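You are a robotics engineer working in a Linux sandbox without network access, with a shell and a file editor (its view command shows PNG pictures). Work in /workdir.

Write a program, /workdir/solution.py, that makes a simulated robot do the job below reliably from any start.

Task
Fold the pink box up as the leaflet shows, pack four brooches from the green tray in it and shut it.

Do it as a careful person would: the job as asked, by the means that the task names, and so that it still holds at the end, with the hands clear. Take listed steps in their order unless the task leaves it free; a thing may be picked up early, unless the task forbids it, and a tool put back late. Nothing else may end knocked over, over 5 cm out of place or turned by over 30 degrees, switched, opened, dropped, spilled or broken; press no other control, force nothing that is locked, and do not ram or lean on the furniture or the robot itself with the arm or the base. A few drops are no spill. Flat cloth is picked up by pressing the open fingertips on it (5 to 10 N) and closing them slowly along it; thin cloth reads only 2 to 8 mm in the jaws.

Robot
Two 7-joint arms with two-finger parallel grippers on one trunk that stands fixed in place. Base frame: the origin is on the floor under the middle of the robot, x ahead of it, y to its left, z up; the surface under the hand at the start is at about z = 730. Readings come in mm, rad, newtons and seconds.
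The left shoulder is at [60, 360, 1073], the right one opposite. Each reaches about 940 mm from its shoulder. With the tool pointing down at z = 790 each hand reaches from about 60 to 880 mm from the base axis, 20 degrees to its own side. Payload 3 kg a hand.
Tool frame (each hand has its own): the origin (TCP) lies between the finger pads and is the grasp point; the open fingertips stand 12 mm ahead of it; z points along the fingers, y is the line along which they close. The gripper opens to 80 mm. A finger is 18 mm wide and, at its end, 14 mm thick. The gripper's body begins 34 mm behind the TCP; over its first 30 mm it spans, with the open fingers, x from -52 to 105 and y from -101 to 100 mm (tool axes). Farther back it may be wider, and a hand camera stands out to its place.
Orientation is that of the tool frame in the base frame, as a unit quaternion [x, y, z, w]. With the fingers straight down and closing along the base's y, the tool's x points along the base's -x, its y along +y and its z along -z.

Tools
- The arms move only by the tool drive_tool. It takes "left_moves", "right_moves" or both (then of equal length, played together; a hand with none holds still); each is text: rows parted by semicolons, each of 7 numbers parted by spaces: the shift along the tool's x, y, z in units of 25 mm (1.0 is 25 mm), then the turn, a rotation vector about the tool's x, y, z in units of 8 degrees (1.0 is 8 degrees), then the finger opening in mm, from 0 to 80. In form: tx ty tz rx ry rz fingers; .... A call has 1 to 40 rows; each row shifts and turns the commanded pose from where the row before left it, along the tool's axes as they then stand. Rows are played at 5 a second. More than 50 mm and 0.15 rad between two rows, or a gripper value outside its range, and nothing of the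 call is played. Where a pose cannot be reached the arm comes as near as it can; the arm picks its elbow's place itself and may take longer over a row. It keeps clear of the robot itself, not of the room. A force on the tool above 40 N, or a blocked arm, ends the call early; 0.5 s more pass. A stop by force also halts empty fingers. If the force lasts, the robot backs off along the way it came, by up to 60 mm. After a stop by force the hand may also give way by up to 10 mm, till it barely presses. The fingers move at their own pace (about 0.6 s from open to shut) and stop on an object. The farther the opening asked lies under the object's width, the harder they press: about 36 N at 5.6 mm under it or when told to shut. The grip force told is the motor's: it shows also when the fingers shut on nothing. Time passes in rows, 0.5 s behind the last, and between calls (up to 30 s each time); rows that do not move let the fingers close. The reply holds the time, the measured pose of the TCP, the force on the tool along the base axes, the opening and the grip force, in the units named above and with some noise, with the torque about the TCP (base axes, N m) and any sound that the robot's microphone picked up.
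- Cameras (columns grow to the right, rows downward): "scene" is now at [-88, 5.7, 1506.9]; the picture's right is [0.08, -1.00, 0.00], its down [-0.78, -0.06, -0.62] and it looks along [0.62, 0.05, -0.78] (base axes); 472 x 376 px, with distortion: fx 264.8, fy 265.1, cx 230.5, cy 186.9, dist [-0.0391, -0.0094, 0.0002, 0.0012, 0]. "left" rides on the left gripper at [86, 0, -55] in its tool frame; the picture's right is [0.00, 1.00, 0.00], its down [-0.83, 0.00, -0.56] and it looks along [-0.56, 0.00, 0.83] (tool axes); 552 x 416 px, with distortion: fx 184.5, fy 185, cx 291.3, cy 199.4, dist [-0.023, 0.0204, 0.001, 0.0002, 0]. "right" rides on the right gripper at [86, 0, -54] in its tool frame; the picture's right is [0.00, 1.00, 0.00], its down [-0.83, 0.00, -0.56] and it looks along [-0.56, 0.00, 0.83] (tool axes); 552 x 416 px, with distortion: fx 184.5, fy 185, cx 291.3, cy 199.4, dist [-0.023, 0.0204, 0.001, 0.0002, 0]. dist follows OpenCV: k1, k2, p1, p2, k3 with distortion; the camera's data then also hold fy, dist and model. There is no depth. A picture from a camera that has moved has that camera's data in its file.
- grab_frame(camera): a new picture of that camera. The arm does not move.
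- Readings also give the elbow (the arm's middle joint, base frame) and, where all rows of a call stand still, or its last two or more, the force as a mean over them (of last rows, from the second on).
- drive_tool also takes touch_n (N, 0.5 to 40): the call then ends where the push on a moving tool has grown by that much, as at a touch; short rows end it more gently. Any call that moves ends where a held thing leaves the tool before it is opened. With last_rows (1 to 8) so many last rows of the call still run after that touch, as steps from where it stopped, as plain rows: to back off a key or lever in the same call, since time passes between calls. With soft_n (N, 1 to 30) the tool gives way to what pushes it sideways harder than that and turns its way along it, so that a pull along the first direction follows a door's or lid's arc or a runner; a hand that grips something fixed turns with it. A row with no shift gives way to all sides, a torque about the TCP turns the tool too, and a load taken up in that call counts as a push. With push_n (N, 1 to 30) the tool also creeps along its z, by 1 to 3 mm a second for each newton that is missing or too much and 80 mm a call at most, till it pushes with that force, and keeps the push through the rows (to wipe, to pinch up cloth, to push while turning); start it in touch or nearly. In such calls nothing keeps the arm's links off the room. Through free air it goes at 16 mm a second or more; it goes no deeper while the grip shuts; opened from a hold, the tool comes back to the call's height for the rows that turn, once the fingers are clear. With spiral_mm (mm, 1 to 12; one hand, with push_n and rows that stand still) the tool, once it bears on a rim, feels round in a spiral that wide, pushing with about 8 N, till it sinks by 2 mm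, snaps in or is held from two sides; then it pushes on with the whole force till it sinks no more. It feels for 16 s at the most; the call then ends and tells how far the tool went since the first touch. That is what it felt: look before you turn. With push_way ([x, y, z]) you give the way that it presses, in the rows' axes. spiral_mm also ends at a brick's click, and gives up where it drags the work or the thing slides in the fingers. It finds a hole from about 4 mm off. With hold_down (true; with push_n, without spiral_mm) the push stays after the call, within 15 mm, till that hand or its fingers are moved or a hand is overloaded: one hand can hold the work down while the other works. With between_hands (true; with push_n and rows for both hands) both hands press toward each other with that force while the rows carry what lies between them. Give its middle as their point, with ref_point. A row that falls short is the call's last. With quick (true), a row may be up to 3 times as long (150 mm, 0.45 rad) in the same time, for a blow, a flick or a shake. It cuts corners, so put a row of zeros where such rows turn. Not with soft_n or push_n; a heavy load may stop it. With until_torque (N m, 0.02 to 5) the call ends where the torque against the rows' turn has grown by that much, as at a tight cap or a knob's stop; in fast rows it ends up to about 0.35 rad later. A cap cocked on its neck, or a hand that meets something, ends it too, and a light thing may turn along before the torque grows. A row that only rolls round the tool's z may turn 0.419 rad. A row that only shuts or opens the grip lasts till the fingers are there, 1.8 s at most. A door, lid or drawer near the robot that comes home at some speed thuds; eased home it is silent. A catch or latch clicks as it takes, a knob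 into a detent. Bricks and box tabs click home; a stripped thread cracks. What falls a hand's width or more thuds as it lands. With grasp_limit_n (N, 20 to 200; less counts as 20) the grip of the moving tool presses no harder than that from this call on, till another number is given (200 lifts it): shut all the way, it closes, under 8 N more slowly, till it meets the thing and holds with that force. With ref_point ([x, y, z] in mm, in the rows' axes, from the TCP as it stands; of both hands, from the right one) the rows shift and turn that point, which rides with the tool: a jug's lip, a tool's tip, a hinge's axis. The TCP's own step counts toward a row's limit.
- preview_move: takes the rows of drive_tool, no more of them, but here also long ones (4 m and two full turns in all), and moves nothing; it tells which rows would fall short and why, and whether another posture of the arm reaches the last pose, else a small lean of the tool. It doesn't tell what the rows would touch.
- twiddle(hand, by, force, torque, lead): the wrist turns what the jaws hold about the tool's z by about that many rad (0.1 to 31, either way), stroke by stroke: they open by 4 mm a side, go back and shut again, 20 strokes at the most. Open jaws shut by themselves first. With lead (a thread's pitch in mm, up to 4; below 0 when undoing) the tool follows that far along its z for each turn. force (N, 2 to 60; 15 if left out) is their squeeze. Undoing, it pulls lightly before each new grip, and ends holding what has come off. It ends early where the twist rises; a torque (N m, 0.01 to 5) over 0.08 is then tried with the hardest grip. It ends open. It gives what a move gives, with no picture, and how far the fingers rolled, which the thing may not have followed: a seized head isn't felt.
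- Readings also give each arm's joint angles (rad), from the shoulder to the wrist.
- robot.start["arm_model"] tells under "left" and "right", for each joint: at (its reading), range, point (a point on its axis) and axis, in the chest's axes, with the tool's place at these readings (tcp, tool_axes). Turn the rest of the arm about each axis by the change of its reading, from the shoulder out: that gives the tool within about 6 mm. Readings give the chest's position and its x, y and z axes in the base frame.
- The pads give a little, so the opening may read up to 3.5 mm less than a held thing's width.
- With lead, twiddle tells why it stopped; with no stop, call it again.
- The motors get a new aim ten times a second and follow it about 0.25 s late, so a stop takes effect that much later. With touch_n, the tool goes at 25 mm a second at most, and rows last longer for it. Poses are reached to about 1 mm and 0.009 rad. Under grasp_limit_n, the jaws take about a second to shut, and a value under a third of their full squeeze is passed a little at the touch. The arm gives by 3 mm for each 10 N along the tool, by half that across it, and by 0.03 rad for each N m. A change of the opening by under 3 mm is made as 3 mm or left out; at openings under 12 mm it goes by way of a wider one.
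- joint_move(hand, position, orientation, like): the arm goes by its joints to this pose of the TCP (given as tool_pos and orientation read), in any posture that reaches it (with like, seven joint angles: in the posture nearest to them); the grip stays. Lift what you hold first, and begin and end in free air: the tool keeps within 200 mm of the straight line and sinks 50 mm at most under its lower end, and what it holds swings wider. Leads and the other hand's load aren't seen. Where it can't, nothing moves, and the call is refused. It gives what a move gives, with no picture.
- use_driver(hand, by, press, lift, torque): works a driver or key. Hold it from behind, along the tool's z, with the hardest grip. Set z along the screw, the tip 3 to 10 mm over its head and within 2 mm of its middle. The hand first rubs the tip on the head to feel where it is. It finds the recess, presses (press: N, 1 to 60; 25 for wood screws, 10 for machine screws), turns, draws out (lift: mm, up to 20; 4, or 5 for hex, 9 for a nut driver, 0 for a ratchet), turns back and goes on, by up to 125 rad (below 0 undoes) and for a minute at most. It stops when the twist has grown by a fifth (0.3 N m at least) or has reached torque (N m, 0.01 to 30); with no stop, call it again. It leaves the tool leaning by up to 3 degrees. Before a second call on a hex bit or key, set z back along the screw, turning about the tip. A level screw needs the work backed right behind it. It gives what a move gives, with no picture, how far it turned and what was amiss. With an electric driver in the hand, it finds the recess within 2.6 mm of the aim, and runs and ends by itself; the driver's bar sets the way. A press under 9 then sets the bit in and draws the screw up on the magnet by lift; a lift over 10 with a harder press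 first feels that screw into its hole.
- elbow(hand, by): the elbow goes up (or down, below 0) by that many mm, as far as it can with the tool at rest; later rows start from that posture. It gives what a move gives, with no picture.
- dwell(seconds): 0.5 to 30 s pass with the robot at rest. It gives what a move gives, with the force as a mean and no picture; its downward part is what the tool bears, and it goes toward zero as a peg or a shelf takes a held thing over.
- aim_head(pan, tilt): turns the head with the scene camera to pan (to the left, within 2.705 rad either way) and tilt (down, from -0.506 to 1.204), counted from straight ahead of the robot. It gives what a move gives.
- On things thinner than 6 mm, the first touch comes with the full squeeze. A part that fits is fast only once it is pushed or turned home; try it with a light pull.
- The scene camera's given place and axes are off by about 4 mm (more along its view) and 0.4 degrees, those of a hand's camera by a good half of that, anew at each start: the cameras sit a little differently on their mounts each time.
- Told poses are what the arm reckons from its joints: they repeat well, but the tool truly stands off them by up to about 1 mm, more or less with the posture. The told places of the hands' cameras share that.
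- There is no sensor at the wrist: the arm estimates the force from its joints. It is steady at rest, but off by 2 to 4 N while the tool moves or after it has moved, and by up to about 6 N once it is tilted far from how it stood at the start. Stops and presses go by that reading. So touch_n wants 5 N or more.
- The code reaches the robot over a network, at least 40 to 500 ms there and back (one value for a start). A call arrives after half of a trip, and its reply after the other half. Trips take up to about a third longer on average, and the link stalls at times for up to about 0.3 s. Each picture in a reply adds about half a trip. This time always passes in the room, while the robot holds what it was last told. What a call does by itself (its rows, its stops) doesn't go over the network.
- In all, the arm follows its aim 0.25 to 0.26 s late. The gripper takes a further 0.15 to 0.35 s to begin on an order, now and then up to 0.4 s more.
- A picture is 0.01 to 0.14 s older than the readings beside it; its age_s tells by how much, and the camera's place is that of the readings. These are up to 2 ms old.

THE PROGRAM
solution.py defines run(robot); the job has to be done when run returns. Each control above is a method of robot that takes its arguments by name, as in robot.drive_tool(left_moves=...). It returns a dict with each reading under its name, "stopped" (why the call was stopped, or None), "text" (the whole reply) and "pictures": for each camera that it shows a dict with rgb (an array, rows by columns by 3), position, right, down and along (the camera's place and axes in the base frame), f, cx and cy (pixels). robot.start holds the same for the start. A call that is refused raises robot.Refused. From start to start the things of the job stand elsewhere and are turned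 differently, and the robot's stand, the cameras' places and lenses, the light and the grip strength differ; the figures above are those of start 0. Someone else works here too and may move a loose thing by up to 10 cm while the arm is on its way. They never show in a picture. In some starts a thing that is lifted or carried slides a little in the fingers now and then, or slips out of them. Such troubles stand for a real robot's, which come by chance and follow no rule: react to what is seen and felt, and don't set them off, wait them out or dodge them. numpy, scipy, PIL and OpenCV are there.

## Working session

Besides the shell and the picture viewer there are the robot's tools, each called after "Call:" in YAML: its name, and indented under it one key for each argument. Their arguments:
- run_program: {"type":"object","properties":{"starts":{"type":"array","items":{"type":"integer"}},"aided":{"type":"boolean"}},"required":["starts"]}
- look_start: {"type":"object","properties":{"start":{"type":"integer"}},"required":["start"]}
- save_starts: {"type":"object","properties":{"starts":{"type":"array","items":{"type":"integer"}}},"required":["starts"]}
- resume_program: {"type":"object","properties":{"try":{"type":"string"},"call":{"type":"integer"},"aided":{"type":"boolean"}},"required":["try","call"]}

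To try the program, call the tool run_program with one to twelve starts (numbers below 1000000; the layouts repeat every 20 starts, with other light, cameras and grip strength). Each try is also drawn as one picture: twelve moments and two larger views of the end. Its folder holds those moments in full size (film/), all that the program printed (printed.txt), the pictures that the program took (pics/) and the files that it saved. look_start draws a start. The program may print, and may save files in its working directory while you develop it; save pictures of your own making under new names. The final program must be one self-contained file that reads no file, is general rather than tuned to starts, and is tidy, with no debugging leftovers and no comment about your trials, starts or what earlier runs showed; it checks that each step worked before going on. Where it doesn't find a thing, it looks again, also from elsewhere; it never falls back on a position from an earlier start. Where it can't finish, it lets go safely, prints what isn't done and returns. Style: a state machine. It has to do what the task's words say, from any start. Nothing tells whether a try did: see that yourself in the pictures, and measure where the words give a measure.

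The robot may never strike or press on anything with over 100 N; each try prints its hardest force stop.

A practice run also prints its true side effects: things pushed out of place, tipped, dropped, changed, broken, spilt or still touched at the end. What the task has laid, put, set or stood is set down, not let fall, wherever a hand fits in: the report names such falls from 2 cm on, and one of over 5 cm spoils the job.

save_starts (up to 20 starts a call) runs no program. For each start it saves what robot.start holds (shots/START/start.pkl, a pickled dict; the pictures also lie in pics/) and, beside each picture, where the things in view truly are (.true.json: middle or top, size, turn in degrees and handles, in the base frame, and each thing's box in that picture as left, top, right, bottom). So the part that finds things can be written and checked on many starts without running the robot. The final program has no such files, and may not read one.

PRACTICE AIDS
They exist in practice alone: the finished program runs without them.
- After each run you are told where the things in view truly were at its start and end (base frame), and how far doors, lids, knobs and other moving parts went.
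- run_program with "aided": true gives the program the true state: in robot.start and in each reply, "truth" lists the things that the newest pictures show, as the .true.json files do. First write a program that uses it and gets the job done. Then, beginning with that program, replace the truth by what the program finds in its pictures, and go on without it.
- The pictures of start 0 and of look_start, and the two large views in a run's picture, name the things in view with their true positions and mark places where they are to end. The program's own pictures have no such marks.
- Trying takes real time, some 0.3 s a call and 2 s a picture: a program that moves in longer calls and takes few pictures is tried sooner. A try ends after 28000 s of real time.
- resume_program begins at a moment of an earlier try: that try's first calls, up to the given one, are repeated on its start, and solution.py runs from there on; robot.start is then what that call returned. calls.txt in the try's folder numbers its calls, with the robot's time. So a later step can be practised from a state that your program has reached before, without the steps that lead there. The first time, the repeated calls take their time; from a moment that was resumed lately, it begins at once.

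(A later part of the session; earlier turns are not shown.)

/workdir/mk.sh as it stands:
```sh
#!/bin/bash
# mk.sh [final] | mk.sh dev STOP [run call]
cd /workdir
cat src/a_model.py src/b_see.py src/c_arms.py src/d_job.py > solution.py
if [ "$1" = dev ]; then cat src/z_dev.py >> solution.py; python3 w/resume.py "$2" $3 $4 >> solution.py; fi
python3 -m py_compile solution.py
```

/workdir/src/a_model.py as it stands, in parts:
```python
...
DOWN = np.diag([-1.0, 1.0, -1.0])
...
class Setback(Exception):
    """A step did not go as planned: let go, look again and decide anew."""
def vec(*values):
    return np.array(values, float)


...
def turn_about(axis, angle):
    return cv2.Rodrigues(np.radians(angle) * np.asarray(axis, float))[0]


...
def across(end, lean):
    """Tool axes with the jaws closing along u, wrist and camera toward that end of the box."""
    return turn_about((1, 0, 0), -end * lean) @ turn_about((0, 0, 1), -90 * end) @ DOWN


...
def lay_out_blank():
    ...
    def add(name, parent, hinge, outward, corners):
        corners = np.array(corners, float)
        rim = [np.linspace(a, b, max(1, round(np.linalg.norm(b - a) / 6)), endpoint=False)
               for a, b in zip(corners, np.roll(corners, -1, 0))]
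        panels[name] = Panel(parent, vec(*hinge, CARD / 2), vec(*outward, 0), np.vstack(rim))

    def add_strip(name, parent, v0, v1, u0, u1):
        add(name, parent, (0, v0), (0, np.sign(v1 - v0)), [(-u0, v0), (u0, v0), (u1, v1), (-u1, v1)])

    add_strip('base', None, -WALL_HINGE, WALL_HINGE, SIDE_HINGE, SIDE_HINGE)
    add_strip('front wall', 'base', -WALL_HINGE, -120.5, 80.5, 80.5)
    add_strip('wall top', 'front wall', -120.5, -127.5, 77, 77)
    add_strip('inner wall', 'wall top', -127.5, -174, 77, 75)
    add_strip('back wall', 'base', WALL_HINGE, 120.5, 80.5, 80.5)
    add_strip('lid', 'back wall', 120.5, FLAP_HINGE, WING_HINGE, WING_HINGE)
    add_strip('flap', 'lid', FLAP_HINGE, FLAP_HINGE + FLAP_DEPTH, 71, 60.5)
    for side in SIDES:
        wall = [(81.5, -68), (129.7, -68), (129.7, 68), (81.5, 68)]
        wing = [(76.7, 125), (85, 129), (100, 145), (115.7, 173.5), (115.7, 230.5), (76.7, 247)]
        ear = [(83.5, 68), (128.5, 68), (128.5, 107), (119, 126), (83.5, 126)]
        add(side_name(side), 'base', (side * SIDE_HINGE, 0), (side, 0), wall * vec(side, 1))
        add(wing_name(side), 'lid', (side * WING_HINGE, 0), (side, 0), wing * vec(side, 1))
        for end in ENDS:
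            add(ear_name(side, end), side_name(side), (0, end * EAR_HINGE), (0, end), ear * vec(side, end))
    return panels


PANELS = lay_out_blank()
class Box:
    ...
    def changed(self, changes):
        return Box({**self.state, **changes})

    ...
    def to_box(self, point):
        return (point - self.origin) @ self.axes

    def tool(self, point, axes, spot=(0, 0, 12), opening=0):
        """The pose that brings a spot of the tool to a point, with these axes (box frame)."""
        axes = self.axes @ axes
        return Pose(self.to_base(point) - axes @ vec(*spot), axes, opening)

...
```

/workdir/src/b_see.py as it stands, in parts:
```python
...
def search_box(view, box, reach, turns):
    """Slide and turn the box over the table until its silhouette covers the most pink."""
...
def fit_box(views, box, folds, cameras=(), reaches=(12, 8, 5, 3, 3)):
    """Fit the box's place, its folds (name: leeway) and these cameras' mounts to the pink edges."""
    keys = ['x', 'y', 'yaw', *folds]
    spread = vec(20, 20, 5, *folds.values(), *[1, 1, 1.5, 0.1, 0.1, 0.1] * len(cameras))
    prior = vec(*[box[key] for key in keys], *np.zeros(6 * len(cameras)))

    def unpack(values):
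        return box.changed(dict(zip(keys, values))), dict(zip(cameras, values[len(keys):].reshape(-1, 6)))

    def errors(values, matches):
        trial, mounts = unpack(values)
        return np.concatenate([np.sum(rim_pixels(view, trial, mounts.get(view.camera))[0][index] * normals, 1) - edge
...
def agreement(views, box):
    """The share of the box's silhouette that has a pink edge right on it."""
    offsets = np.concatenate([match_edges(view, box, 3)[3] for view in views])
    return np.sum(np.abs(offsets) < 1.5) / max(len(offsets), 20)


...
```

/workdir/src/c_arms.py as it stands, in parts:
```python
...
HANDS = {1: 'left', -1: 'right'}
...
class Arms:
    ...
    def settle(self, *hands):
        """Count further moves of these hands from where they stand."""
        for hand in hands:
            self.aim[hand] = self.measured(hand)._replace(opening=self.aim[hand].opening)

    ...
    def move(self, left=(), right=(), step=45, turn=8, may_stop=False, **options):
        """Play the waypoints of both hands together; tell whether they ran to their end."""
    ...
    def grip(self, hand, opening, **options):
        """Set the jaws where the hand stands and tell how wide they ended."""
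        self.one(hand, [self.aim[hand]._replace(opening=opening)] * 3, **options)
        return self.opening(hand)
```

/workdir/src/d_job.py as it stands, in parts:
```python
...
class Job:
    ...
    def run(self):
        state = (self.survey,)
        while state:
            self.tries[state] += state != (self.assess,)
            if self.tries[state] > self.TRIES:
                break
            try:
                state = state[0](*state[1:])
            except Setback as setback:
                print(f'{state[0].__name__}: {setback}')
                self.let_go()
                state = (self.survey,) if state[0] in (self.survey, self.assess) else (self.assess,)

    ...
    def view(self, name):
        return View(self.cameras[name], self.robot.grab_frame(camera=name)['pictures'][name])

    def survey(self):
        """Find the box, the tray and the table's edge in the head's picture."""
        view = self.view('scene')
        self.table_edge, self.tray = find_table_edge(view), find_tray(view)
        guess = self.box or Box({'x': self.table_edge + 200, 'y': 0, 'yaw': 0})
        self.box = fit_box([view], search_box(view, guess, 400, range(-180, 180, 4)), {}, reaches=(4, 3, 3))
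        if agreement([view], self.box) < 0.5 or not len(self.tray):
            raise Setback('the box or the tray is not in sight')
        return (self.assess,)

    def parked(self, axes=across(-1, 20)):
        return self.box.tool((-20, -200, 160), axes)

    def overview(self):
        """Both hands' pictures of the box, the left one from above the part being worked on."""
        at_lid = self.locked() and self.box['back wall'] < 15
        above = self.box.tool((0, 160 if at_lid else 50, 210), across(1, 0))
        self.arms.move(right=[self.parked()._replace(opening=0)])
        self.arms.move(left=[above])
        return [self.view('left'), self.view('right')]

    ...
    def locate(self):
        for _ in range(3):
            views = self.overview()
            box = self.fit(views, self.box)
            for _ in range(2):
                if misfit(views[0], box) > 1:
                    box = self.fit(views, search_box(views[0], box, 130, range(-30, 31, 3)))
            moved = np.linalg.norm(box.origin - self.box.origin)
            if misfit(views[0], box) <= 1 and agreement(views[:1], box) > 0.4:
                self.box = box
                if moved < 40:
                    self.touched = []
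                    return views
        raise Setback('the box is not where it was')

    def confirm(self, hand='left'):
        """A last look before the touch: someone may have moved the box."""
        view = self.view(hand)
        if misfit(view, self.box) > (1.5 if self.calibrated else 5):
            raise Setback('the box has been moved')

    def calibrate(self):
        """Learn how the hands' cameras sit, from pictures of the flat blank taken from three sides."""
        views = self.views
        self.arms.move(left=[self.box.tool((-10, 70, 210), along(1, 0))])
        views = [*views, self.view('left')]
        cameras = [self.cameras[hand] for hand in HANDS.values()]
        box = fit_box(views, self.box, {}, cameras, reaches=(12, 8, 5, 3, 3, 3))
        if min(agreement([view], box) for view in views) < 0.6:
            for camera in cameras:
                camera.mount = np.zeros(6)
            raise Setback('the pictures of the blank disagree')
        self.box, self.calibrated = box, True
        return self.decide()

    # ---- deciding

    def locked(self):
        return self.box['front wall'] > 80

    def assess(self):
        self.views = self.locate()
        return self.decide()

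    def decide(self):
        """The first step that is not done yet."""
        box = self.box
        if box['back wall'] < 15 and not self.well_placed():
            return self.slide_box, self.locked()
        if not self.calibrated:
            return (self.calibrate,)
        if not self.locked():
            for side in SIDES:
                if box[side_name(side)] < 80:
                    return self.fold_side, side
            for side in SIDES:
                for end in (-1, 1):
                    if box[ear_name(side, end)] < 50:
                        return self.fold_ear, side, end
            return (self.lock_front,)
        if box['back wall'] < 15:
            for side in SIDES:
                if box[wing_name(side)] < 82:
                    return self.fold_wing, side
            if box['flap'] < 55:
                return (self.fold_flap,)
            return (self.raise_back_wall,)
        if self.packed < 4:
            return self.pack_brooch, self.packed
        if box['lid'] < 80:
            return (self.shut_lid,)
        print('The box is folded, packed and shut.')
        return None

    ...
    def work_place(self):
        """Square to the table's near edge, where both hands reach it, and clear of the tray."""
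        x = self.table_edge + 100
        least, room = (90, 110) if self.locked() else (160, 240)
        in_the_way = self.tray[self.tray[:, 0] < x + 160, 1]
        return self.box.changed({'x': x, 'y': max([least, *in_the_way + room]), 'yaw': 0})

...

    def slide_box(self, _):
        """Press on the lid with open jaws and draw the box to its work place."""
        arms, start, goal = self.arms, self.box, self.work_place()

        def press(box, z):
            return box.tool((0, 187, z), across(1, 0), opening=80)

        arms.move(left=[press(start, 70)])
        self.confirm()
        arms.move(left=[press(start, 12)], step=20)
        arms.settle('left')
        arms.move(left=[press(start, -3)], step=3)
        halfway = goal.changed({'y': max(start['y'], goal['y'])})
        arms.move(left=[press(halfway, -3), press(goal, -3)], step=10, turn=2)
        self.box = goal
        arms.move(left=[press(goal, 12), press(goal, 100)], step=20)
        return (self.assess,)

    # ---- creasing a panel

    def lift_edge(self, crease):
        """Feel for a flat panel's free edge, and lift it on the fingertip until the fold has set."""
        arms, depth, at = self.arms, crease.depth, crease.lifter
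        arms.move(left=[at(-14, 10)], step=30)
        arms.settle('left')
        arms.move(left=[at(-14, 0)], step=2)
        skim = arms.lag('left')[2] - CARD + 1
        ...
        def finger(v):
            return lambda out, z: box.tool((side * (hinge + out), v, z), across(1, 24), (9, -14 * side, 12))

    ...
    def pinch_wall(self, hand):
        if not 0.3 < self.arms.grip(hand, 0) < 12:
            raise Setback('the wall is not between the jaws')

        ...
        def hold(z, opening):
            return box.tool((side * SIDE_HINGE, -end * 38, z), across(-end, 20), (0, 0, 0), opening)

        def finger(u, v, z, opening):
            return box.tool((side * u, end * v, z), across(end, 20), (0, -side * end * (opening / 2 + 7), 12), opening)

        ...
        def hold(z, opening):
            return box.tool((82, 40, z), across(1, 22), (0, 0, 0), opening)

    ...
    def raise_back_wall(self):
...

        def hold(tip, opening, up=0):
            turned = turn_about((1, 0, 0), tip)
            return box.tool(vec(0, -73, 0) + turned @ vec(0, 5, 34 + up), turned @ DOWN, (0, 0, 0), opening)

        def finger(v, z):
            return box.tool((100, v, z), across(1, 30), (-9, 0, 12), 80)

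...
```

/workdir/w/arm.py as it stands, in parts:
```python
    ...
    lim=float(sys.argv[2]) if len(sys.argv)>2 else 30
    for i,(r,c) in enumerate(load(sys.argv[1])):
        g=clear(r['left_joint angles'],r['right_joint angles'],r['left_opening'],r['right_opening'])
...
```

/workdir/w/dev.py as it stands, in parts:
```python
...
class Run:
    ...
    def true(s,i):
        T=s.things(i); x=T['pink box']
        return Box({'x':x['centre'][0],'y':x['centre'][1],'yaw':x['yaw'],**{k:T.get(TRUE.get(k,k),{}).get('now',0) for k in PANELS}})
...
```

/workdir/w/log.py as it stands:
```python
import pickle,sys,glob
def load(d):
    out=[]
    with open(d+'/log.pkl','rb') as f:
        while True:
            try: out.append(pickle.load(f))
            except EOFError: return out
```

```bash
cd /workdir/src; python3 - <<'E'
s=open('a_model.py').read()
s=s.replace("""    add_strip('wall top', 'front wall', -120.5, -127.5, 77, 77)
    add_strip('inner wall', 'wall top', -127.5, -174, 77, 75)
""","""    add_strip('wall top', 'front wall', -120.5, -127.5, 78, 78)
    tabbed = [(78, -127.5), (75.5, -173), (62, -173), (60, -176), (28, -176), (26, -173)]
    add('inner wall', 'wall top', (0, -127.5), (0, -1), tabbed + [(-u, v) for u, v in tabbed[::-1]])
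""")
s=s.replace("wing = [(76.7, 125), (85, 129), (100, 145), (115.7, 173.5), (115.7, 230.5), (76.7, 247)]","wing = [(76.7, 126.5), (86, 129.5), (100, 143), (109, 157), (116, 173.5), (116, 231), (76.7, 247)]")
s=s.replace("ear = [(83.5, 68), (128.5, 68), (128.5, 107), (119, 126), (83.5, 126)]","ear = [(83.5, 68), (127.8, 68), (127.8, 106), (118, 126.5), (83.5, 126.5)]")
open('a_model.py','w').write(s)
s=open('b_see.py').read()
s=s.replace("*[1, 1, 1.5, 0.1, 0.1, 0.1] * len(cameras)","*[2, 2, 2, 0.3, 0.3, 0.3] * len(cameras)")
open('b_see.py','w').write(s)
s=open('d_job.py').read()
old=s[s.index("    def calibrate(self):"):s.index("    # ---- deciding")]
s=s.replace(old,'''    def calibrate(self):
        """Learn how the hands' cameras sit, from pictures of the flat blank taken from opposite sides."""
        cameras, views = [self.cameras[hand] for hand in HANDS.values()], []
        self.arms.move(right=[self.parked()])
        for point, axes in (((0, 70, 210), across(-1, 0)), ((-10, 70, 210), DOWN), ((0, 50, 210), across(1, 0))):
            self.arms.move(left=[self.box.tool(point, axes)])
            views.append(self.view('left'))
        views.append(self.view('right'))
        box = search_box(views[2], self.box, 130, self.box['yaw'] + np.arange(-30, 31, 3))
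        box = fit_box(views, box, {}, cameras, reaches=(18, 12, 8, 5, 3, 3))
        if min(agreement([view], box) for view in views) < 0.7:
            for camera in cameras:
                camera.mount = np.zeros(6)
            raise Setback('the pictures of the blank disagree')
        self.box, self.calibrated, self.views = box, True, views[2:]
        return self.decide()

''').replace("self.box['yaw'] + np.arange(-30, 31, 3))","range(-30, 31, 3))")
s=s.replace("""            raise Setback('the box or the tray is not in sight')
        return (self.assess,)""","""            raise Setback('the box or the tray is not in sight')
        return (self.assess if self.calibrated else self.calibrate,)""")
s=s.replace("state = (self.survey,) if state[0] in (self.survey, self.assess) else (self.assess,)","state = (self.survey if state[0] in (self.survey, self.calibrate, self.assess) else self.assess,)")
s=s.replace("""        if not self.calibrated:
            return (self.calibrate,)
""","")
s=s.replace("(1.5 if self.calibrated else 5)","1.5")
s=s.replace("self.arms.move(right=[self.parked()._replace(opening=0)])","self.arms.move(right=[self.parked()])")
old=s[s.index("    def slide_box(self, _):"):s.index("    # ---- creasing")]
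s=s.replace(old,'''    def way_to_work_place(self):
        """The box's places on the way there, in short steps; it moves toward the tray last."""
        goal, places = self.work_place(), [self.box]
        for target in (goal.changed({'y': max(self.box['y'], goal['y'])}), goal):
            start = places[-1]
            count = int(np.linalg.norm(target.origin - start.origin) / 8 + abs(target['yaw'] - start['yaw']) / 2)
            places += [start.changed({key: start[key] + share * (target[key] - start[key]) for key in ('x', 'y', 'yaw')})
                       for share in np.linspace(0, 1, count + 2)[1:]]
        return places

    def slide_blank(self):
        """Press on both ends of the blank and draw it to its work place."""
        arms, places = self.arms, self.way_to_work_place()

        def touch(boxes, z):
            return {HANDS[end]: [box.tool((0, v, z), across(end, 24), (9, 0, 12)) for box in boxes]
                    for end, v in ((1, 190), (-1, -150))}

        arms.move(**touch(places[:1], 70))
        self.confirm()
        arms.move(**touch(places[:1], 11), step=20)
        arms.settle('left', 'right')
        arms.move(**touch(places[:1], -5), step=3)
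        arms.move(**touch(places, -5))
        self.box = places[-1]
        arms.move(**touch(places[-1:], 90), step=20)
        return (self.assess,)

    def hold_front(self, box, opening, up=0, tip=0):
        """The right hand's pose astride the locked front wall, with the box tipped up about that wall's foot."""
        turned = turn_about((1, 0, 0), tip)
        return box.tool(vec(0, -73, 0) + turned @ vec(0, 5, 34 + up), turned @ DOWN, (0, 0, 0), opening)

    def slide_box(self):
        """Take the box by its front wall and draw it to its work place."""
        arms, places = self.arms, self.way_to_work_place()
        arms.move(left=[self.box.tool((0, 300, 210), across(1, 0))])
        arms.move(right=[self.hold_front(self.box, 30, 90), self.hold_front(self.box, 30, 60)])
        self.confirm('right')
        arms.settle('right')
        arms.move(right=[self.hold_front(self.box, 30)], step=20)
        self.pinch_wall('right')
        arms.move(right=[self.hold_front(box, 0) for box in places])
        self.box = places[-1]
        arms.grip('right', 30)
        arms.move(right=[self.hold_front(self.box, 30, 70)], step=20)
        return (self.assess,)

''')
s=s.replace("            return self.slide_box, self.locked()","            return (self.slide_box if self.locked() else self.slide_blank,)")
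old=s[s.index("        def hold(tip, opening, up=0):"):s.index("        def finger(v, z):\n            return box.tool((100")]
s=s.replace(old,"""        def hold(tip, opening, up=0):
            return self.hold_front(box, opening, up, tip)

""")
open('d_job.py','w').write(s)
E
cd ..; ./mk.sh dev fold_ear; python3 w/fake.py 5 | head -5 | cut -c1-200
```

```text
[9 t17] slide_blank m0.0 a1.00 at 511 183 y26.8 |
[19 t36] fold_side 1 m0.0 a1.00 at 438 160 y0.0 |
[42 t85] fold_side -1 m0.0 a1.00 at 438 160 y0.0 | fs 87/0
[64 t133] fold_ear 1 -1 m0.0 a1.00 at 438 160 y0.1 | fs 86/0 ns 87/0
[76 t155] fold_ear 1 1 m0.0 a0.99 at 438 159 y0.1 | fs 86/0 ffe 71/0 ns 86/0
```

Call:
run_program:
  starts: [5,14]
  aided: true

```text
start 5: the program ran to its end; ended at 192 s after 116 calls; force stops 0; side effects: none; picture: runs/050_start5/film.png
truly, at the start (base frame, mm): pink box middle [504.0, 180.0, 731.0], turned 26.0 degrees; brooch middle [675.0, -160.0, 746.0], turned -29.0 degrees; pink box inside top [503.0, 181.0, 733.0], turned 26.0 degrees; brooch middle [639.0, -225.0, 746.0], turned 51.0 degrees; brooch middle [573.0, -189.0, 746.0], turned 91.0 degrees; brooch middle [609.0, -123.0, 746.0], turned 11.0 degrees; pink box right front ear middle [642.0, 139.0, 731.0], turned to -0.0 degrees (shut 90.0, open 0.0); box leaflet middle [789.0, 286.0, 863.0], turned -81.0 degrees; pink box front wall middle [546.0, 94.0, 731.0], turned to -0.0 degrees (shut 90.0, open 0.0); pink box wall top middle [559.0, 69.0, 731.0], turned to -0.0 degrees (shut 90.0, open 0.0); pink box right side middle [599.0, 227.0, 731.0], turned to -0.0 degrees (shut 90.0, open 0.0); pink box inner wall middle [571.0, 44.0, 731.0], turned to -0.0 degrees (shut 90.0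, open 0.0); pink box right back ear middle [556.0, 313.0, 731.0], turned to 0.0 degrees (shut 90.0, open 0.0); pink box left front ear middle [452.0, 46.0, 731.0], turned to -0.0 degrees (shut 90.0, open 0.0); green tray middle [624.0, -175.0, 735.0], turned 151.0 degrees; pink box back wall middle [461.0, 266.0, 731.0], turned to -0.0 degrees (shut 90.0, open 0.0)
truly, at the end (base frame, mm): pink box middle [442.0, 165.0, 732.0], turned 5.0 degrees; brooch middle [675.0, -160.0, 746.0], turned -29.0 degrees; pink box inside top [442.0, 167.0, 733.0], turned 5.0 degrees; brooch middle [639.0, -225.0, 746.0], turned 51.0 degrees; brooch middle [573.0, -189.0, 746.0], turned 91.0 degrees; brooch middle [609.0, -123.0, 746.0], turned 11.0 degrees; pink box inner wall middle [457.0, 14.0, 732.0], turned to 0.1 degrees (shut 90.0, open 0.0); pink box wall top middle [454.0, 42.0, 732.0], turned to -0.1 degrees (shut 90.0, open 0.0); pink box front wall middle [451.0, 69.0, 732.0], turned to 0.0 degrees (shut 90.0, open 0.0); pink box right side middle [527.0, 173.0, 756.0], turned to 82.3 degrees (shut 90.0, open 0.0); pink box right front ear middle [551.0, 82.0, 754.0], turned to -31.6 degrees (shut 90.0, open 0.0); pink box right back ear middle [532.0, 266.0, 754.0], turned to -31.6 degrees (shut 90.0, open 0.0); pink box back wall middle [433.0, 261.0, 732.0], turned to -0.0 degrees (shut 90.0, open 0.0); pink box left front ear middle [346.0, 58.0, 732.0], turned to 0.1 degrees (shut 90.0, open 0.0); pink box left back ear middle [328.0, 251.0, 732.0], turned to 0.2 degrees (shut 90.0, open 0.0); pink box left side middle [337.0, 155.0, 732.0], turned to 0.4 degrees (shut 90.0, open 0.0)
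truly, parts that move: pink box right front ear turns from 90 (shut) to 0 (open) degrees: -0 at the start, -44.1 to 0.2 on the way, -31.6 at the end; pink box front wall turns from 90 (shut) to 0 (open) degrees: -0 at the start, -0 to 0.1 on the way, 0 at the end; pink box wall top turns from 90 (shut) to 0 (open) degrees: -0 at the start, -0.2 to -0 on the way, -0.1 at the end; pink box right side turns from 90 (shut) to 0 (open) degrees: -0 at the start, -0 to 151.9 on the way, 82.3 at the end; pink box inner wall turns from 90 (shut) to 0 (open) degrees: -0 at the start, -0 to 0.2 on the way, 0.1 at the end; pink box right back ear turns from 90 (shut) to 0 (open) degrees: 0 at the start, -44 to 0.1 on the way, -31.6 at the end; pink box left front ear turns from 90 (shut) to 0 (open) degrees: -0 at the start, -0 to 0.1 on the way, 0.1 at the end; pink box back wall turns from 90 (shut) to 0 (open) degrees: -0 at the start, -0.1 to 0.2 on the way, -0 at the end
[9 t17] slide_blank m0.0 a0.93 true 504 180 y26 err -1.5 -1.1 0.4 |
[19 t37] slide_blank m0.0 a0.89 true 467 167 y8 err -2.4 -0.6 -0.1 |
[29 t52] slide_blank m0.0 a0.89 true 453 164 y4 err -2.1 -0.9 -0.3 |
[39 t67] fold_side 1 m0.0 a0.89 true 446 163 y2 err -1.5 -0.9 -0.1 |
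assess: the box is not where it was
assess: the box is not where it was
assess: the box is not where it was
assess: the box is not where it was
{'scene': array([0., 0., 0., 0., 0., 0.]), 'right': array([ 1.7,  3. ,  5.7, -0.1, -0.2, -0.1]), 'left': array([6.3, 3.1, 1.1, 0.3, 0. , 0.3])} 336.0

start 14: the program ran to its end; ended at 162 s after 111 calls; force stops 1, the hardest at 40 N; side effects: none; picture: runs/050_start14/film.png
truly, at the start (base frame, mm): pink box middle [668.0, 213.0, 731.0], turned 11.0 degrees; brooch middle [640.0, -199.0, 746.0], turned 139.0 degrees; pink box inside top [667.0, 215.0, 733.0], turned 11.0 degrees; brooch middle [602.0, -264.0, 746.0], turned 179.0 degrees; brooch middle [576.0, -161.0, 746.0], turned 59.0 degrees; brooch middle [537.0, -225.0, 746.0], turned 99.0 degrees; green tray middle [589.0, -213.0, 735.0], turned -121.0 degrees; pink box left back ear middle [546.0, 287.0, 731.0], turned to 0.0 degrees (shut 90.0, open 0.0); pink box left side middle [563.0, 193.0, 731.0], turned to -0.0 degrees (shut 90.0, open 0.0); pink box back wall middle [650.0, 308.0, 731.0], turned to -0.0 degrees (shut 90.0, open 0.0); pink box left lid wing middle [538.0, 382.0, 731.0], turned to 0.0 degrees (shut 90.0, open 0.0); pink box lid middle [632.0, 397.0, 731.0], turned to 0.0 degrees (shut 90.0, open 0.0); pink box left front ear middle [582.0, 97.0, 731.0], turned to -0.0 degrees (shut 90.0, open 0.0); pink box right back ear middle [754.0, 327.0, 731.0], turned to 0.0 degrees (shut 90.0, open 0.0); pink box front wall middle [686.0, 119.0, 731.0], turned to -0.0 degrees (shut 90.0, open 0.0); pink box right side middle [772.0, 233.0, 731.0], turned to -0.0 degrees (shut 90.0, open 0.0)
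truly, at the end (base frame, mm): pink box middle [534.0, 172.0, 732.0], turned 5.0 degrees; brooch middle [640.0, -199.0, 746.0], turned 139.0 degrees; pink box inside top [534.0, 174.0, 733.0], turned 5.0 degrees; brooch middle [602.0, -264.0, 746.0], turned 179.0 degrees; brooch middle [576.0, -161.0, 746.0], turned 59.0 degrees; brooch middle [537.0, -225.0, 746.0], turned 99.0 degrees; pink box inner wall middle [546.0, 21.0, 732.0], turned to 0.1 degrees (shut 90.0, open 0.0); pink box wall top middle [544.0, 49.0, 732.0], turned to -0.1 degrees (shut 90.0, open 0.0); pink box front wall middle [542.0, 76.0, 732.0], turned to 0.0 degrees (shut 90.0, open 0.0); pink box right side middle [619.0, 179.0, 756.0], turned to 82.1 degrees (shut 90.0, open 0.0); pink box right back ear middle [626.0, 271.0, 754.0], turned to -32.1 degrees (shut 90.0, open 0.0); pink box back wall middle [527.0, 268.0, 732.0], turned to 0.0 degrees (shut 90.0, open 0.0); pink box right front ear middle [641.0, 88.0, 754.0], turned to -32.0 degrees (shut 90.0, open 0.0); pink box left front ear middle [436.0, 67.0, 732.0], turned to 0.1 degrees (shut 90.0, open 0.0); pink box left side middle [428.0, 164.0, 732.0], turned to 0.1 degrees (shut 90.0, open 0.0); pink box left back ear middle [421.0, 260.0, 732.0], turned to 0.1 degrees (shut 90.0, open 0.0)
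truly, parts that move: pink box left back ear turns from 90 (shut) to 0 (open) degrees: 0 at the start, 0 to 0.1 on the way, 0.1 at the end; pink box left side turns from 90 (shut) to 0 (open) degrees: -0 at the start, -0 to 0.1 on the way, 0.1 at the end; pink box back wall turns from 90 (shut) to 0 (open) degrees: -0 at the start, -0.1 to 0.2 on the way, 0 at the end; pink box left lid wing turns from 90 (shut) to 0 (open) degrees: 0 at the start, 0 to 0.7 on the way, 0.7 at the end; pink box lid turns from 90 (shut) to 0 (open) degrees: 0 at the start, 0 to 0 on the way, -0 at the end; pink box left front ear turns from 90 (shut) to 0 (open) degrees: -0 at the start, -0 to 0.1 on the way, 0.1 at the end; pink box right back ear turns from 90 (shut) to 0 (open) degrees: 0 at the start, -49.5 to 0.1 on the way, -32.1 at the end; pink box front wall turns from 90 (shut) to 0 (open) degrees: -0 at the start, -0 to -0 on the way, 0 at the end
[9 t14] slide_blank m0.0 a0.98 true 668 213 y11 err -0.3 -1.4 -0.1 |
slide_blank: stopped in row 29 (left hand): the force on the tool passed its limit at 40 N (the readings are from after the stop); the commanded pose is now the measured one
[23 t39] slide_blank m0.0 a0.91 true 549 197 y3 err 0.0 -2.1 0.1 |
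[33 t53] fold_side 1 m0.0 a0.92 true 538 170 y1 err -1.0 -1.5 0.2 |
assess: the box is not where it was
assess: the box is not where it was
assess: the box is not where it was
assess: the box is not where it was
{'scene': array([0., 0., 0., 0., 0., 0.]), 'right': array([ 0.3,  2.8,  2.8,  0.1, -0.3, -0. ]), 'left': array([ 3.1,  0.2, -1.2, -0.1,  0.1, -0.2])} 424.0
```

```bash
cd /workdir/w; cat > tr.py <<'E'
from dev import *
# tr.py run from to hand keys
R=Run(sys.argv[1]); a0,a1=int(sys.argv[2]),int(sys.argv[3]); hands=sys.argv[4]; keys=[k for k in PANELS if (''.join(w[0] for w in k.split()) if ' ' in k else k) in sys.argv[5:]]
f=lambda v:'['+' '.join('%.1f'%x for x in v)+']'
for i in range(a0,min(a1+1,len(R.L))):
    a,m=R.L[i]
    if m['call']=='grab_frame': print(i+1,'pic'); continue
    B=R.box(i); s='%d'%(i+1)
    for h in ('left','right'):
        if h[0] in hands:
            Q=Rotation.from_quat(a[h+'_orientation']).as_matrix()
            s+=' %s %s F%s o%.1f'%(h[0],f(B.to_box(vec(*a[h+'_tool_pos'])+12*Q[:,2])),f(vec(*a[h+'_contact_force'])@B.axes),a[h+'_opening'])
    if a.get('truth') is not None:
        T=R.true(i); s+=' | %.0f %.0f %.0f '%(*B.to_box(T.origin)[:2],T['yaw']-B['yaw'])+' '.join('%.0f'%T[k] for k in keys)
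    print(s,(a['stopped'] or '')[:50],'click'*a['text'].count('click'))
E
python3 tr.py 050_start5 38 62 lr fs ffe; cd ..; grep -h "top\|rel" runs/01[0-2]_start17/printed.txt | head -8 | cut -c1-200; sed -i 's/    for i,(r,c) in enumerate(load(sys.argv\[1\])):/    for i,(r,c) in enumerate(load(sys.argv[1])):\n        if "left_opening" not in r: continue/' w/arm.py; python3 w/arm.py runs/050_start5 40
```

```text
39 pic
40 l [81.0 31.7 85.3] F[-1.5 0.1 -0.8] o0.0 r [-32.6 -200.9 160.6] F[0.2 0.2 0.5] o0.0 | 2 1 0 0 0  
41 l [80.6 31.7 84.5] F[-1.3 -0.2 -1.6] o0.0 r [-27.4 -31.9 85.4] F[-0.4 -0.8 0.1] o0.0 | 2 1 0 0 0  
42 pic
43 l [80.8 31.6 84.4] F[-0.7 -0.2 -1.5] o0.0 r [-27.3 -32.5 17.0] F[0.5 -0.3 -0.3] o0.0 | 2 1 0 0 0  
44 l [80.7 31.6 84.6] F[-0.2 -0.1 -1.7] o0.0 r [-27.5 -31.6 5.7] F[-6.2 -4.7 20.5] o0.0 | 2 1 0 0 0  
45 l [80.7 32.0 14.1] F[0.4 -0.2 -0.6] o0.0 r [-27.5 -31.7 5.7] F[-6.8 -4.7 21.3] o0.0 | 2 1 0 0 0  
46 l [80.9 31.4 7.1] F[-2.7 0.8 6.7] o0.0 r [-27.4 -31.6 5.7] F[-6.0 -4.2 20.7] o0.0 | 2 1 0 0 0  
47 l [152.9 31.2 12.2] F[-1.6 1.7 -1.0] o0.0 r [-27.3 -31.5 5.9] F[-4.1 -3.6 19.7] o0.0 | 2 1 0 0 0  
48 l [151.7 31.1 5.0] F[-1.8 1.6 -0.3] o0.0 r [-27.3 -31.4 5.9] F[-4.1 -3.6 19.3] o0.0 | 2 1 0 0 0  
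49 l [149.6 31.1 4.7] F[-0.8 0.9 -0.3] o0.0 r [-27.2 -31.3 5.9] F[-3.4 -3.1 19.2] o0.0 | 2 1 0 0 0  
50 l [147.6 31.4 5.1] F[0.0 0.3 -2.4] o0.0 r [-27.1 -31.4 5.9] F[-3.7 -2.9 19.3] o0.0 | 2 1 0 0 0  
51 l [145.8 30.9 5.2] F[0.3 0.7 -1.5] o0.0 r [-27.1 -31.4 5.9] F[-4.0 -3.4 19.6] o0.0 | 2 1 0 0 0  
52 l [145.1 31.6 5.3] F[4.3 -0.6 -1.1] o0.0 r [-27.2 -31.1 5.9] F[-3.7 -2.9 19.3] o0.0 | 3 2 0 1 0  
53 l [144.6 32.1 5.5] F[6.2 0.6 -2.1] o0.0 r [-27.2 -31.0 5.9] F[-3.7 -2.7 19.2] o0.0 | 3 2 0 1 0  
54 l [122.4 31.7 43.4] F[0.5 -1.5 -1.6] o0.0 r [-27.4 -30.8 5.8] F[-4.3 -3.8 18.9] o0.0 | 2 2 0 4 0  
55 l [162.2 32.1 33.6] F[-0.7 -0.4 -0.5] o0.0 r [-27.4 -30.6 5.9] F[-4.2 -2.3 18.3] o0.0 | 2 2 0 4 0  
56 l [144.5 51.4 8.0] F[2.2 -1.7 -0.5] o0.0 r [-27.3 -30.6 5.9] F[-3.6 -2.2 17.8] o0.0 | 2 2 0 4 0  
57 l [117.8 54.1 43.2] F[12.4 1.5 6.5] o0.0 r [-28.4 -30.2 5.8] F[-5.6 -2.7 19.4] o0.0 | -0 3 1 57 0  
58 l [55.7 53.3 34.6] F[9.7 2.6 -0.3] o0.0 r [-28.9 -29.4 5.9] F[-7.5 -1.5 19.6] o0.0 | -2 4 3 139 -8  
59 l [48.3 53.1 23.9] F[-2.4 0.6 22.4] o0.0 r [-28.8 -29.4 5.9] F[-6.6 -0.5 19.3] o0.0 | -2 5 3 152 -44  
60 l [96.4 51.8 94.2] F[-0.6 -0.3 -2.6] o0.0 r [-28.6 -29.4 5.9] F[-6.5 -0.5 18.7] o0.0 | -2 5 3 82 -32  
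61 l [96.7 51.7 94.4] F[-0.4 0.4 -1.3] o0.0 r [-28.4 -32.3 108.9] F[-0.1 0.8 -0.7] o0.0 | -2 3 3 82 -32  
62 l [96.8 51.6 94.4] F[0.3 1.2 -1.5] o0.0 r [-19.7 -200.3 159.7] F[-0.9 -0.9 -0.5] o0.0 | -2 3 3 82 -32  
63 l [0.7 50.6 210.4] F[1.7 -0.1 -0.3] o0.0 r [-19.8 -200.1 159.4] F[-0.3 -1.5 0.9] o0.0 | -2 3 3 82 -32  
top 90 l e[-6.8 -0.1 2.0] F[-0.3 0.8 -0.6]   box 1 1 1 y0 t0
  rel   box 1 1 1 y0 t0
top 110 l e[-6.0 -0.3 2.2] F[-0.7 2.4 0.5]   box 1 1 1 y0 t0
  rel   box 1 1 1 y0 t0
top 120 l e[-6.8 -1.0 2.2] F[-1.5 2.4 0.2]   box 1 1 1 y0 t0
  rel   box 1 1 1 y0 t0
top 120 r e[0.6 -0.9 0.2] F[1.6 0.4 0.2]   box 2 -1 1 y-1 t0
  rel   box 2 -1 1 y-1 t0
40 74.3 (3, 'body', 'body') [524. 201. 826.] [418. 125. 826.] 
42 76.3 (6, 'body', 'body') [524. 201. 825.] [418. 124. 758.] 
43 78.5 (9, 'body', 'body') [524. 201. 826.] [418. 125. 747.] 
44 79.9 (3, 'body', 'body') [524. 202. 755.] [418. 125. 747.] 
45 82.0 (1, 'body', 'body') [524. 201. 748.] [418. 125. 747.] 
53 95.5 (22, 'body', 'body') [566. 203. 784.] [418. 126. 747.] 
56 102.8 (30, 'body', 'body') [560. 225. 784.] [417. 126. 747.] 
57 106.4 (16, 'body', 'body') [498. 222. 776.] [417. 127. 747.] 
58 108.6 (18, 'body', 'body') [491. 222. 765.] [417. 127. 747.] 
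59 111.8 (31, 'body', 'body') [539. 222. 835.] [417. 127. 747.] 
60 113.6 (28, 'body', 'body') [539. 222. 835.] [417. 124. 850.] 
```

```bash
cd /workdir; grep -A1 "^top\|^pre\|^60 " runs/01[3-9]_start17/printed.txt runs/00[6-9]_start17/printed.txt | grep -v '^--' | cut -c6-8,29-170 | tail -32
```

```text
016:top r e[0.5 0.3 2.7] F[-1.9 -2.5 6.8]  lfe=-2 ls=136 lbe=-2 box 3 0 1 y0 t0
016-  rel  lfe=-1 ls=69 lbe=-1 box 3 0 1 y0 t0
016:pre l e[2.7 0.0 1.5] F[8.8 0.1 -0.2] r e[0.8 0.1 8.0] F[-4.1 -3.3 15.8]  ls=69 lfe=-1 lbe=-1 box 0 0 1 y0 t0
016:60 l e[2.6 1.2 1.8] F[7.4 2.5 1.5]  rs=55 ls=69 lfe=-1 lbe=-1 box -0 1 1 y1 t0
016:top l e[2.4 -0.3 3.7] F[3.0 1.0 2.9]  rs=134 ls=69 lfe=-1 lbe=-1 box -0 1 1 y1 t0
016-  rel  ls=69 rs=69 lfe=-1 lbe=-1 box -0 1 1 y1 t0
016:pre l e[1.6 0.6 0.9] F[0.6 0.7 4.2] r e[0.3 -0.5 0.3] F[1.3 -2.1 -0.1]  rbe=73 rs=90 rfe=73 lfe=74 lbe=74 box 2 1 1 y0 t0
016-30 l e[1.5 0.6 0.9] F[0.7 0.3 4.1] r e[0.8 -0.5 -0.1] F[0.8 -0.1 -0.1]  rbe=73 rs=90 fw=1 rfe=73 lfe=74 lbe=74 box 2 2 1 y0 t0
016:60 l e[1.5 0.6 0.9] F[0.4 0.5 4.9] r e[-0.1 -0.9 -0.1] F[1.2 0.6 0.0]  rbe=73 rs=90 fw=1 lfe=74 rfe=73 lbe=74 box 1 1 1 y0 t0
016-rel l e[1.5 0.4 0.9] F[-0.3 1.1 4.6] r e[0.1 -0.4 -0.9] F[0.0 -0.1 0.8]  rbe=73 rs=90 fw=1 rfe=73 lfe=74 lbe=74 box 1 1 1 y0 t0
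016:60 l e[1.5 0.4 0.9] F[0.7 0.2 3.8] r e[-0.1 -0.4 -0.4] F[-0.0 -1.1 0.3]  rbe=73 rs=90 fw=1 rfe=73 lfe=74 lbe=74 box 1 1 1 y0 t0
016-90 l e[1.5 0.4 0.9] F[0.3 0.1 4.5] r e[0.0 -0.6 -0.7] F[-1.2 -1.7 -0.4]  rbe=73 rs=90 rfe=73 fw=1 lfe=74 ls=69 lbe=74 box 1 1 1 y0 t0
017:pre l e[0.3 1.1 1.3] F[1.2 3.3 2.1] r e[-0.3 -2.5 0.9] F[0.4 -7.3 4.8]  rbe=73 rs=90 rfe=73 lfe=74 lbe=74 box -0 1 2 y0 t0
017-30 l e[1.0 2.0 1.5] F[2.1 4.0 2.2] r e[-1.4 -0.9 -1.2] F[-0.5 -3.5 -1.0]  iw=12 rbe=73 rs=88 wt=14 fw=14 rfe=74 lfe=74 lbe=74 box -1 2 2 y0 t
017:60 l e[-0.2 -0.5 1.4] F[-0.0 0.2 3.4] r e[-0.7 -0.0 -0.1] F[1.4 0.5 0.2]  rbe=73 rs=90 iw=-1 wt=10 fw=3 lfe=74 rfe=74 lbe=74 box -1 -0 2 y0 t
017-rel l e[0.1 -0.1 1.4] F[0.2 0.6 3.5] r e[-0.8 0.0 0.2] F[0.2 -0.2 0.7]  rbe=73 rs=90 iw=-1 wt=10 fw=3 rfe=74 lfe=74 lbe=74 box 0 0 2 y0 t0
017:60 l e[0.1 -0.1 1.4] F[0.4 0.6 3.1] r e[-1.0 0.3 0.1] F[0.1 -1.3 0.4]  rbe=73 rs=90 iw=-1 wt=10 fw=3 rfe=74 lfe=74 lbe=74 box 0 0 2 y0 t0
017-90 l e[0.1 -0.1 1.4] F[-0.1 0.4 4.1] r e[-0.7 -0.1 -0.6] F[-1.0 -1.6 -0.4]  rbe=73 rs=90 rfe=74 fw=3 lfe=74 wt=10 iw=-1 ls=69 box 0 0 2 y0 t0
018:pre l e[0.1 0.9 1.7] F[1.5 3.1 2.7] r e[-0.4 -1.8 1.1] F[1.1 -7.1 4.2]  rbe=73 rs=90 rfe=73 lfe=74 lbe=74 box -0 2 2 y0 t0
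018-30 l e[0.6 1.9 2.1] F[2.7 3.2 3.1] r e[-1.2 -0.3 -0.6] F[-0.3 -3.7 -1.3]  iw=13 rbe=73 rs=88 wt=14 fw=14 lfe=74 rfe=74 lbe=74 box -1 2 2 y0 t
009:60 l e[0.6 -0.4 0.9] F[-0.9 1.2 -0.9] r e[2.2 0.5 6.8] F[-0.5 -0.7 13.2]  ls=1 box 2 0 1 y-1 t0
009:top 80 l e[0.1 -0.4 0.4] F[0.7 1.8 0.2]  ls=1 box 2 0 1 y-1 t0
009-STOPPED None
009:top 100 l e[0.0 0.0 0.0] F[1.1 1.2 -2.6]  ls=1 box 2 0 1 y-1 t0
009-  rel  ls=1 box 2 1 1 y-1 t0
009:top 110 l e[0.1 1.4 0.1] F[0.3 2.1 -1.8]  ls=1 box 2 1 1 y-1 t0
009-  rel  ls=1 box 2 1 1 y-1 t0
009:top 120 l e[0.1 0.8 -0.2] F[-0.8 2.0 -1.3]  ls=1 box 2 1 1 y-1 t0
009-  rel  ls=1 box 2 1 1 y-1 t0
009:60 l e[-1.1 0.3 7.3] F[-4.2 2.4 12.2] r e[1.7 -3.7 -0.5] F[1.7 0.1 0.0]  ls=1 box 2 -1 1 y-1 t0
009:top 120 r e[2.0 -3.3 -2.5] F[0.6 0.8 -0.2]  ls=1 box 2 -1 1 y-1 t0
009-  rel  ls=1 box 2 -1 1 y-1 t0
```

```bash
cd /workdir; grep -H -A1 "^top" runs/0[1-4]*_start17/printed.txt | grep -v '^--' | grep "s=1[4-7]\|s=[89]" | cut -c6-8,29-170 | tail -12; grep -h "^z \|^b \|^rel\|hinge" runs/04[0-5]_start17/printed.txt | tail -14 | cut -c1-150; ls runs/01[0-9]_start17 | head -12 | tr '\n' ' '
```

```text
013:top 90 r e[-1.1 0.3 0.7] F[-3.1 -2.2 1.6]  ls=84 box 2 0 1 y0 t0
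013:top 105 r e[-2.1 0.8 0.8] F[-3.4 -1.8 0.8]  ls=95 box 3 0 1 y0 t0
013:top 165 r e[-3.8 1.5 6.4] F[-6.7 -3.2 18.1]  lfe=-18 ls=144 lbe=-18 box 3 0 1 y1 t0
020:top 150 l e[0.5 0.3 0.0] F[0.9 0.3 18.7] r e[-3.2 -0.6 0.5] F[-11.6 -4.3 9.7]  lfe=-18 ls=144 lbe=-18 box 0 0 1 y0 t0
020:top 160 l e[0.8 0.4 0.0] F[1.9 1.1 18.5] r e[-3.0 -0.1 3.0] F[-13.0 -5.8 15.2]  lfe=-35 ls=149 lbe=-35 box 1 0 1 y0 t0
020-  rel  lfe=-23 ls=83 lbe=-23 box 1 0 1 y0 t0
020:top 170 l e[0.9 0.5 0.0] F[2.4 0.8 18.5] r e[-2.8 -0.1 4.3] F[-11.9 -4.5 20.1]  lfe=-67 ls=160 lbe=-73 box 1 0 1 y0 t0
020-  rel  lfe=-32 ls=88 lbe=-35 box 1 0 1 y0 t0
020:top 180 l e[1.8 1.1 1.3] F[0.4 2.7 5.6] r e[0.0 0.0 0.0] F[-4.2 -1.6 9.2]  lfe=-69 ls=158 lbe=-71 box 3 0 1 y1 t0
020-  rel  lfe=-35 ls=91 lbe=-37 box 3 0 1 y1 t0
021:top l e[3.6 3.8 12.1] F[-1.5 8.2 28.2]  rbe=-37 rs=150 ls=72 lfe=-6 rfe=-37 lbe=-6 box -2 3 1 y2 t0
021-  rel  rs=81 rbe=-30 ls=72 lfe=-6 lbe=-6 rfe=-30 box -0 3 1 y2 t0
z 12 l e[0.8 -0.2 1.8] F[-0.1 0.9 5.3]  lf=172 box -2 -2 2 y-2 t0
rel  lf=89 box -2 -2 2 y-2 t0
rel l e[0.3 0.4 -0.4] F[0.2 0.9 -0.8] r e[0.6 -0.1 0.6] F[1.2 -0.7 0.1]  lf=89 lid=2 box 0 0 2 y0 t0
rel 2  rlw=-13 lid=88 lf=4 bw=91 llw=88 box -12 7 7 y5 t4
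rel 6  rlw=-13 lid=88 lf=8 bw=91 llw=88 box -13 5 7 y5 t4
rel 12  rlw=-12 lid=86 lf=28 bw=91 llw=88 box -15 4 7 y5 t4
rel 25  rlw=3 lid=78 lf=33 llw=88 bw=89 box -12 1 1 y4 t0
rel 50  rlw=3 lf=33 lid=69 llw=88 bw=84 box -12 -6 1 y3 t0
z 1.3 [0.3 3.7 8.1]
  hinge -0.8 pre 3.2
rel  lf=70 box -2 -1 2 y-1 t0
rel l e[0.4 0.4 0.8] F[0.8 0.0 0.2] r e[0.9 -0.1 -0.2] F[0.3 -0.5 0.5]  lf=70 lid=0 bw=37 box 0 0 2 y0 t0
rel  bw=89 lid=86 lf=39 rlw=88 llw=88 box 0 -7 1 y0 t0
rel  lid=57 lf=52 rlw=87 llw=87 bw=63 box 0 -35 1 y0 t0
runs/010_start17: calls.txt film film.png pics printed.txt solution.py  runs/011_start17: calls.txt film film.png 
```

```bash
cd /workdir; for r in 022 023 024 025 026 027 028 029 030 031 032 033; do echo "$r: $(grep -o ' [lr]s=[0-9]*' runs/${r}_start17/printed.txt | tr -d '\n' | sed 's/\( [lr]s=[0-9]* [lr]s=[0-9]*\)\1*/\1/g' | cut -c1-170) | $(tail -1 runs/${r}_start17/printed.txt | grep -o 'fw=[0-9]*\|iw=[0-9]*' | tr '\n' ' ')"; done; grep -A12 "def side" runs/022_start17/solution.py | tail -3 | cut -c1-300;  grep -B1 -A1 "^top" runs/022_start17/printed.txt | cut -c1-170
```

```text
022:  rs=89 ls=89 rs=88 ls=88 rs=81 | iw=52 fw=52 
023:  rs=88 ls=88 rs=88 | iw=104 fw=90 
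024:  rs=88 ls=88 rs=89 ls=89 | iw=93 fw=89 
025:  rs=89 ls=89 ls=89 rs=89 | iw=94 
026:  rs=89 ls=89 ls=89 rs=89 | iw=94 
027:  rs=89 ls=89 ls=89 rs=89 | iw=94 
028:  rs=89 ls=89 | 
029:  rs=89 ls=89 | 
030:  rs=89 ls=89 | 
031:  rs=89 ls=89 | 
032:  rs=89 ls=89 | iw=94 fw=89 
033:  | 
    both(b,e,[P(58,0,dz=10)],[F.tip((*H,10),RH,offh)])
    both(b,e,[P(52,0)],[F.tip((*H,-7),RH,offh)],step=3)
    one(b,e,[P(45,0)],step=2); show(b,F,'pre')
```

```bash
cd /workdir; cut -c1-170 runs/021_start17/printed.txt | head -20; echo; cut -c1-190 runs/022_start17/printed.txt | head -14; grep -A14 "^def run" runs/021_start17/solution.py | cut -c1-200;  grep -A6 "^def run" runs/022_start17/solution.py | cut -c1-200
```

```text
pre l e[2.3 -0.2 8.2] F[-2.1 -0.3 18.9] r e[-1.8 -0.2 -0.0] F[-4.7 -1.2 0.6]   box 1 0 1 y0 t0
60 r e[-1.9 -0.3 0.5] F[-6.2 -3.5 1.8]  ls=54 box 3 0 1 y0 t0
SHORT right 19.0
STOPPED stopped in row 38 (right hand): the force on the tool passed its limit at 40 N (the readings are from after th
top r e[0.0 0.0 0.0] F[-2.0 -1.3 1.0]  ls=120 box 8 3 1 y2 t0
  rel  ls=72 lfe=-6 lbe=-6 box 9 2 1 y2 t0
SHORT left 10.1
pre l e[3.0 1.2 1.3] F[7.9 0.4 3.3] r e[-0.7 -0.4 7.8] F[-6.2 -4.5 20.1]  ls=72 lfe=-6 lbe=-6 box -0 1 1 y0 t0
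60 l e[3.3 2.2 1.4] F[8.1 3.1 4.1]  rs=55 ls=72 lfe=-6 lbe=-6 box -0 1 1 y1 t0
top l e[3.6 3.8 12.1] F[-1.5 8.2 28.2]  rbe=-37 rs=150 ls=72 lfe=-6 rfe=-37 lbe=-6 box -2 3 1 y2 t0
  rel  rs=81 rbe=-30 ls=72 lfe=-6 lbe=-6 rfe=-30 box -0 3 1 y2 t0
held  rs=90 rfe=-23 rbe=-30 ls=72 box 1 0 2 y0 t0
130 r e[-0.0 -0.3 -1.1] F[-1.2 -0.6 -0.4]  rfe=146 rs=90 rbe=-30 ls=72 box 1 0 2 y0 t0
rel  rs=90 rbe=-30 rfe=74 ls=72 box 1 0 2 y0 t0
held  rs=90 rbe=-23 rfe=74 ls=71 box 0 0 2 y0 t0
130 l e[0.9 -0.2 -0.6] F[-0.5 2.3 0.3]  rbe=148 rs=90 rfe=74 ls=71 box 0 -1 2 y0 t0
rel  rs=90 rfe=74 rbe=75 ls=71 box 0 -1 2 y0 t0
held  ls=90 lfe=-5 lbe=-5 rbe=74 rs=81 box 2 1 1 y0 t0
130 r e[-0.3 -0.9 -1.4] F[0.3 -1.0 0.1]  lfe=149 ls=90 lbe=-5 rbe=74 rfe=73 box 2 1 1 y0 t0
rel  ls=90 lbe=-5 lfe=78 rbe=74 rfe=73 box 2 1 1 y0 t0

[ 41.9 -61.9  24.9] {'left': 29.6, 'right': 24.3}
STOPPED stopped in row 3 (right hand): the held thing left the tool; the commanded pose is now the measured one
o 16.7 g 21.9 r e[0.0 0.0 0.0] F[0.8 -0.3 3.1]  rfe=90 iw=75 wt=88 fw=89 rs=89 lfe=90 rbe=74 ls=89 box 1 1 2 y0 t0
o 17.5 g 10.5 r e[0.2 0.5 0.3] F[-0.3 -0.2 2.4]  rfe=90 iw=76 wt=88 fw=89 rs=89 lfe=90 rbe=74 ls=89 box 1 0 1 y0 t0
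o 14.8 g 15.9 r e[0.3 0.2 0.2] F[0.8 -0.3 2.3]  rfe=90 iw=90 wt=77 fw=90 rs=89 lfe=91 rbe=74 ls=89 box 1 -2 1 y0 t0
o 12.9 g 27.8 r e[-0.4 0.1 0.2] F[1.2 -0.7 2.9]  rfe=90 iw=98 wt=72 fw=90 rs=88 lfe=91 rbe=74 ls=88 box 1 -2 2 y0 t0
o 12.5 g 28.3 r e[-0.2 0.2 5.2] F[-2.5 -4.3 14.1]  rfe=90 iw=99 wt=72 fw=90 rs=88 lfe=91 rbe=74 ls=88 box 1 -2 1 y0 t0
o 39.5 r e[0.1 0.6 -0.8] F[0.3 -0.1 -0.7]  rfe=89 iw=72 fw=87 wt=69 rs=88 lfe=89 rbe=74 ls=88 box 1 -8 2 y-1 t0
o 39.5 r e[-0.1 0.8 -1.3] F[-0.2 -0.3 -0.2]  iw=52 rfe=80 wt=51 fw=52 rs=81 rbe=74 lfe=81 box 2 0 1 y0 t0
def run(robot):
    b=Bot(robot); F=frame(b)
    side(b,F,-1)
    F=frame(b)
    side(b,F,1)
    F=frame(b)
    b.go(left=[F.tip((80,170,120),across(1,20))],right=[F.tip((80,-170,120),across(-1,20))])
    ear(b,F,1,-1)
    ear(b,F,1,1)
    b.go(left=[F.tip((80,100,120),across(1,20),o=30),F.tip((-80,100,120),across(1,20),o=30)],right=[F.tip((80,-100,120),across(-1,20),o=30),F.tip((-80,-100,120),across(-1,20),o=30)])
    ear(b,F,-1,-1)
    ear(b,F,-1,1)
    F=frame(b)
    b.go(left=[F.tip((-80,100,120),across(1,20),o=30)],right=[F.tip((-80,-190,120),across(-1,20),o=30)])
    front(b,F)
def run(robot):
    b=Bot(robot); F=frame(b)
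    p,R=b.cmd['right']; print(F.inv(p+R@V(0,0,12)), b.open)
    z=F.inv(p+R@V(0,0,12))[2]
    def G(o,z,v=None): return F.tip((42,-73+o/2 if v is None else v,z),DOWN,(0,0,12),o)
    for o,dz in ((19,0),(15,1),(12,2)):
        b.go(right=[G(o,z+dz)]*3); show(b,F,'o %.1f g %.1f'%(b.last['right_opening'],b.last['right_grip_force']),hands=['right'])
```

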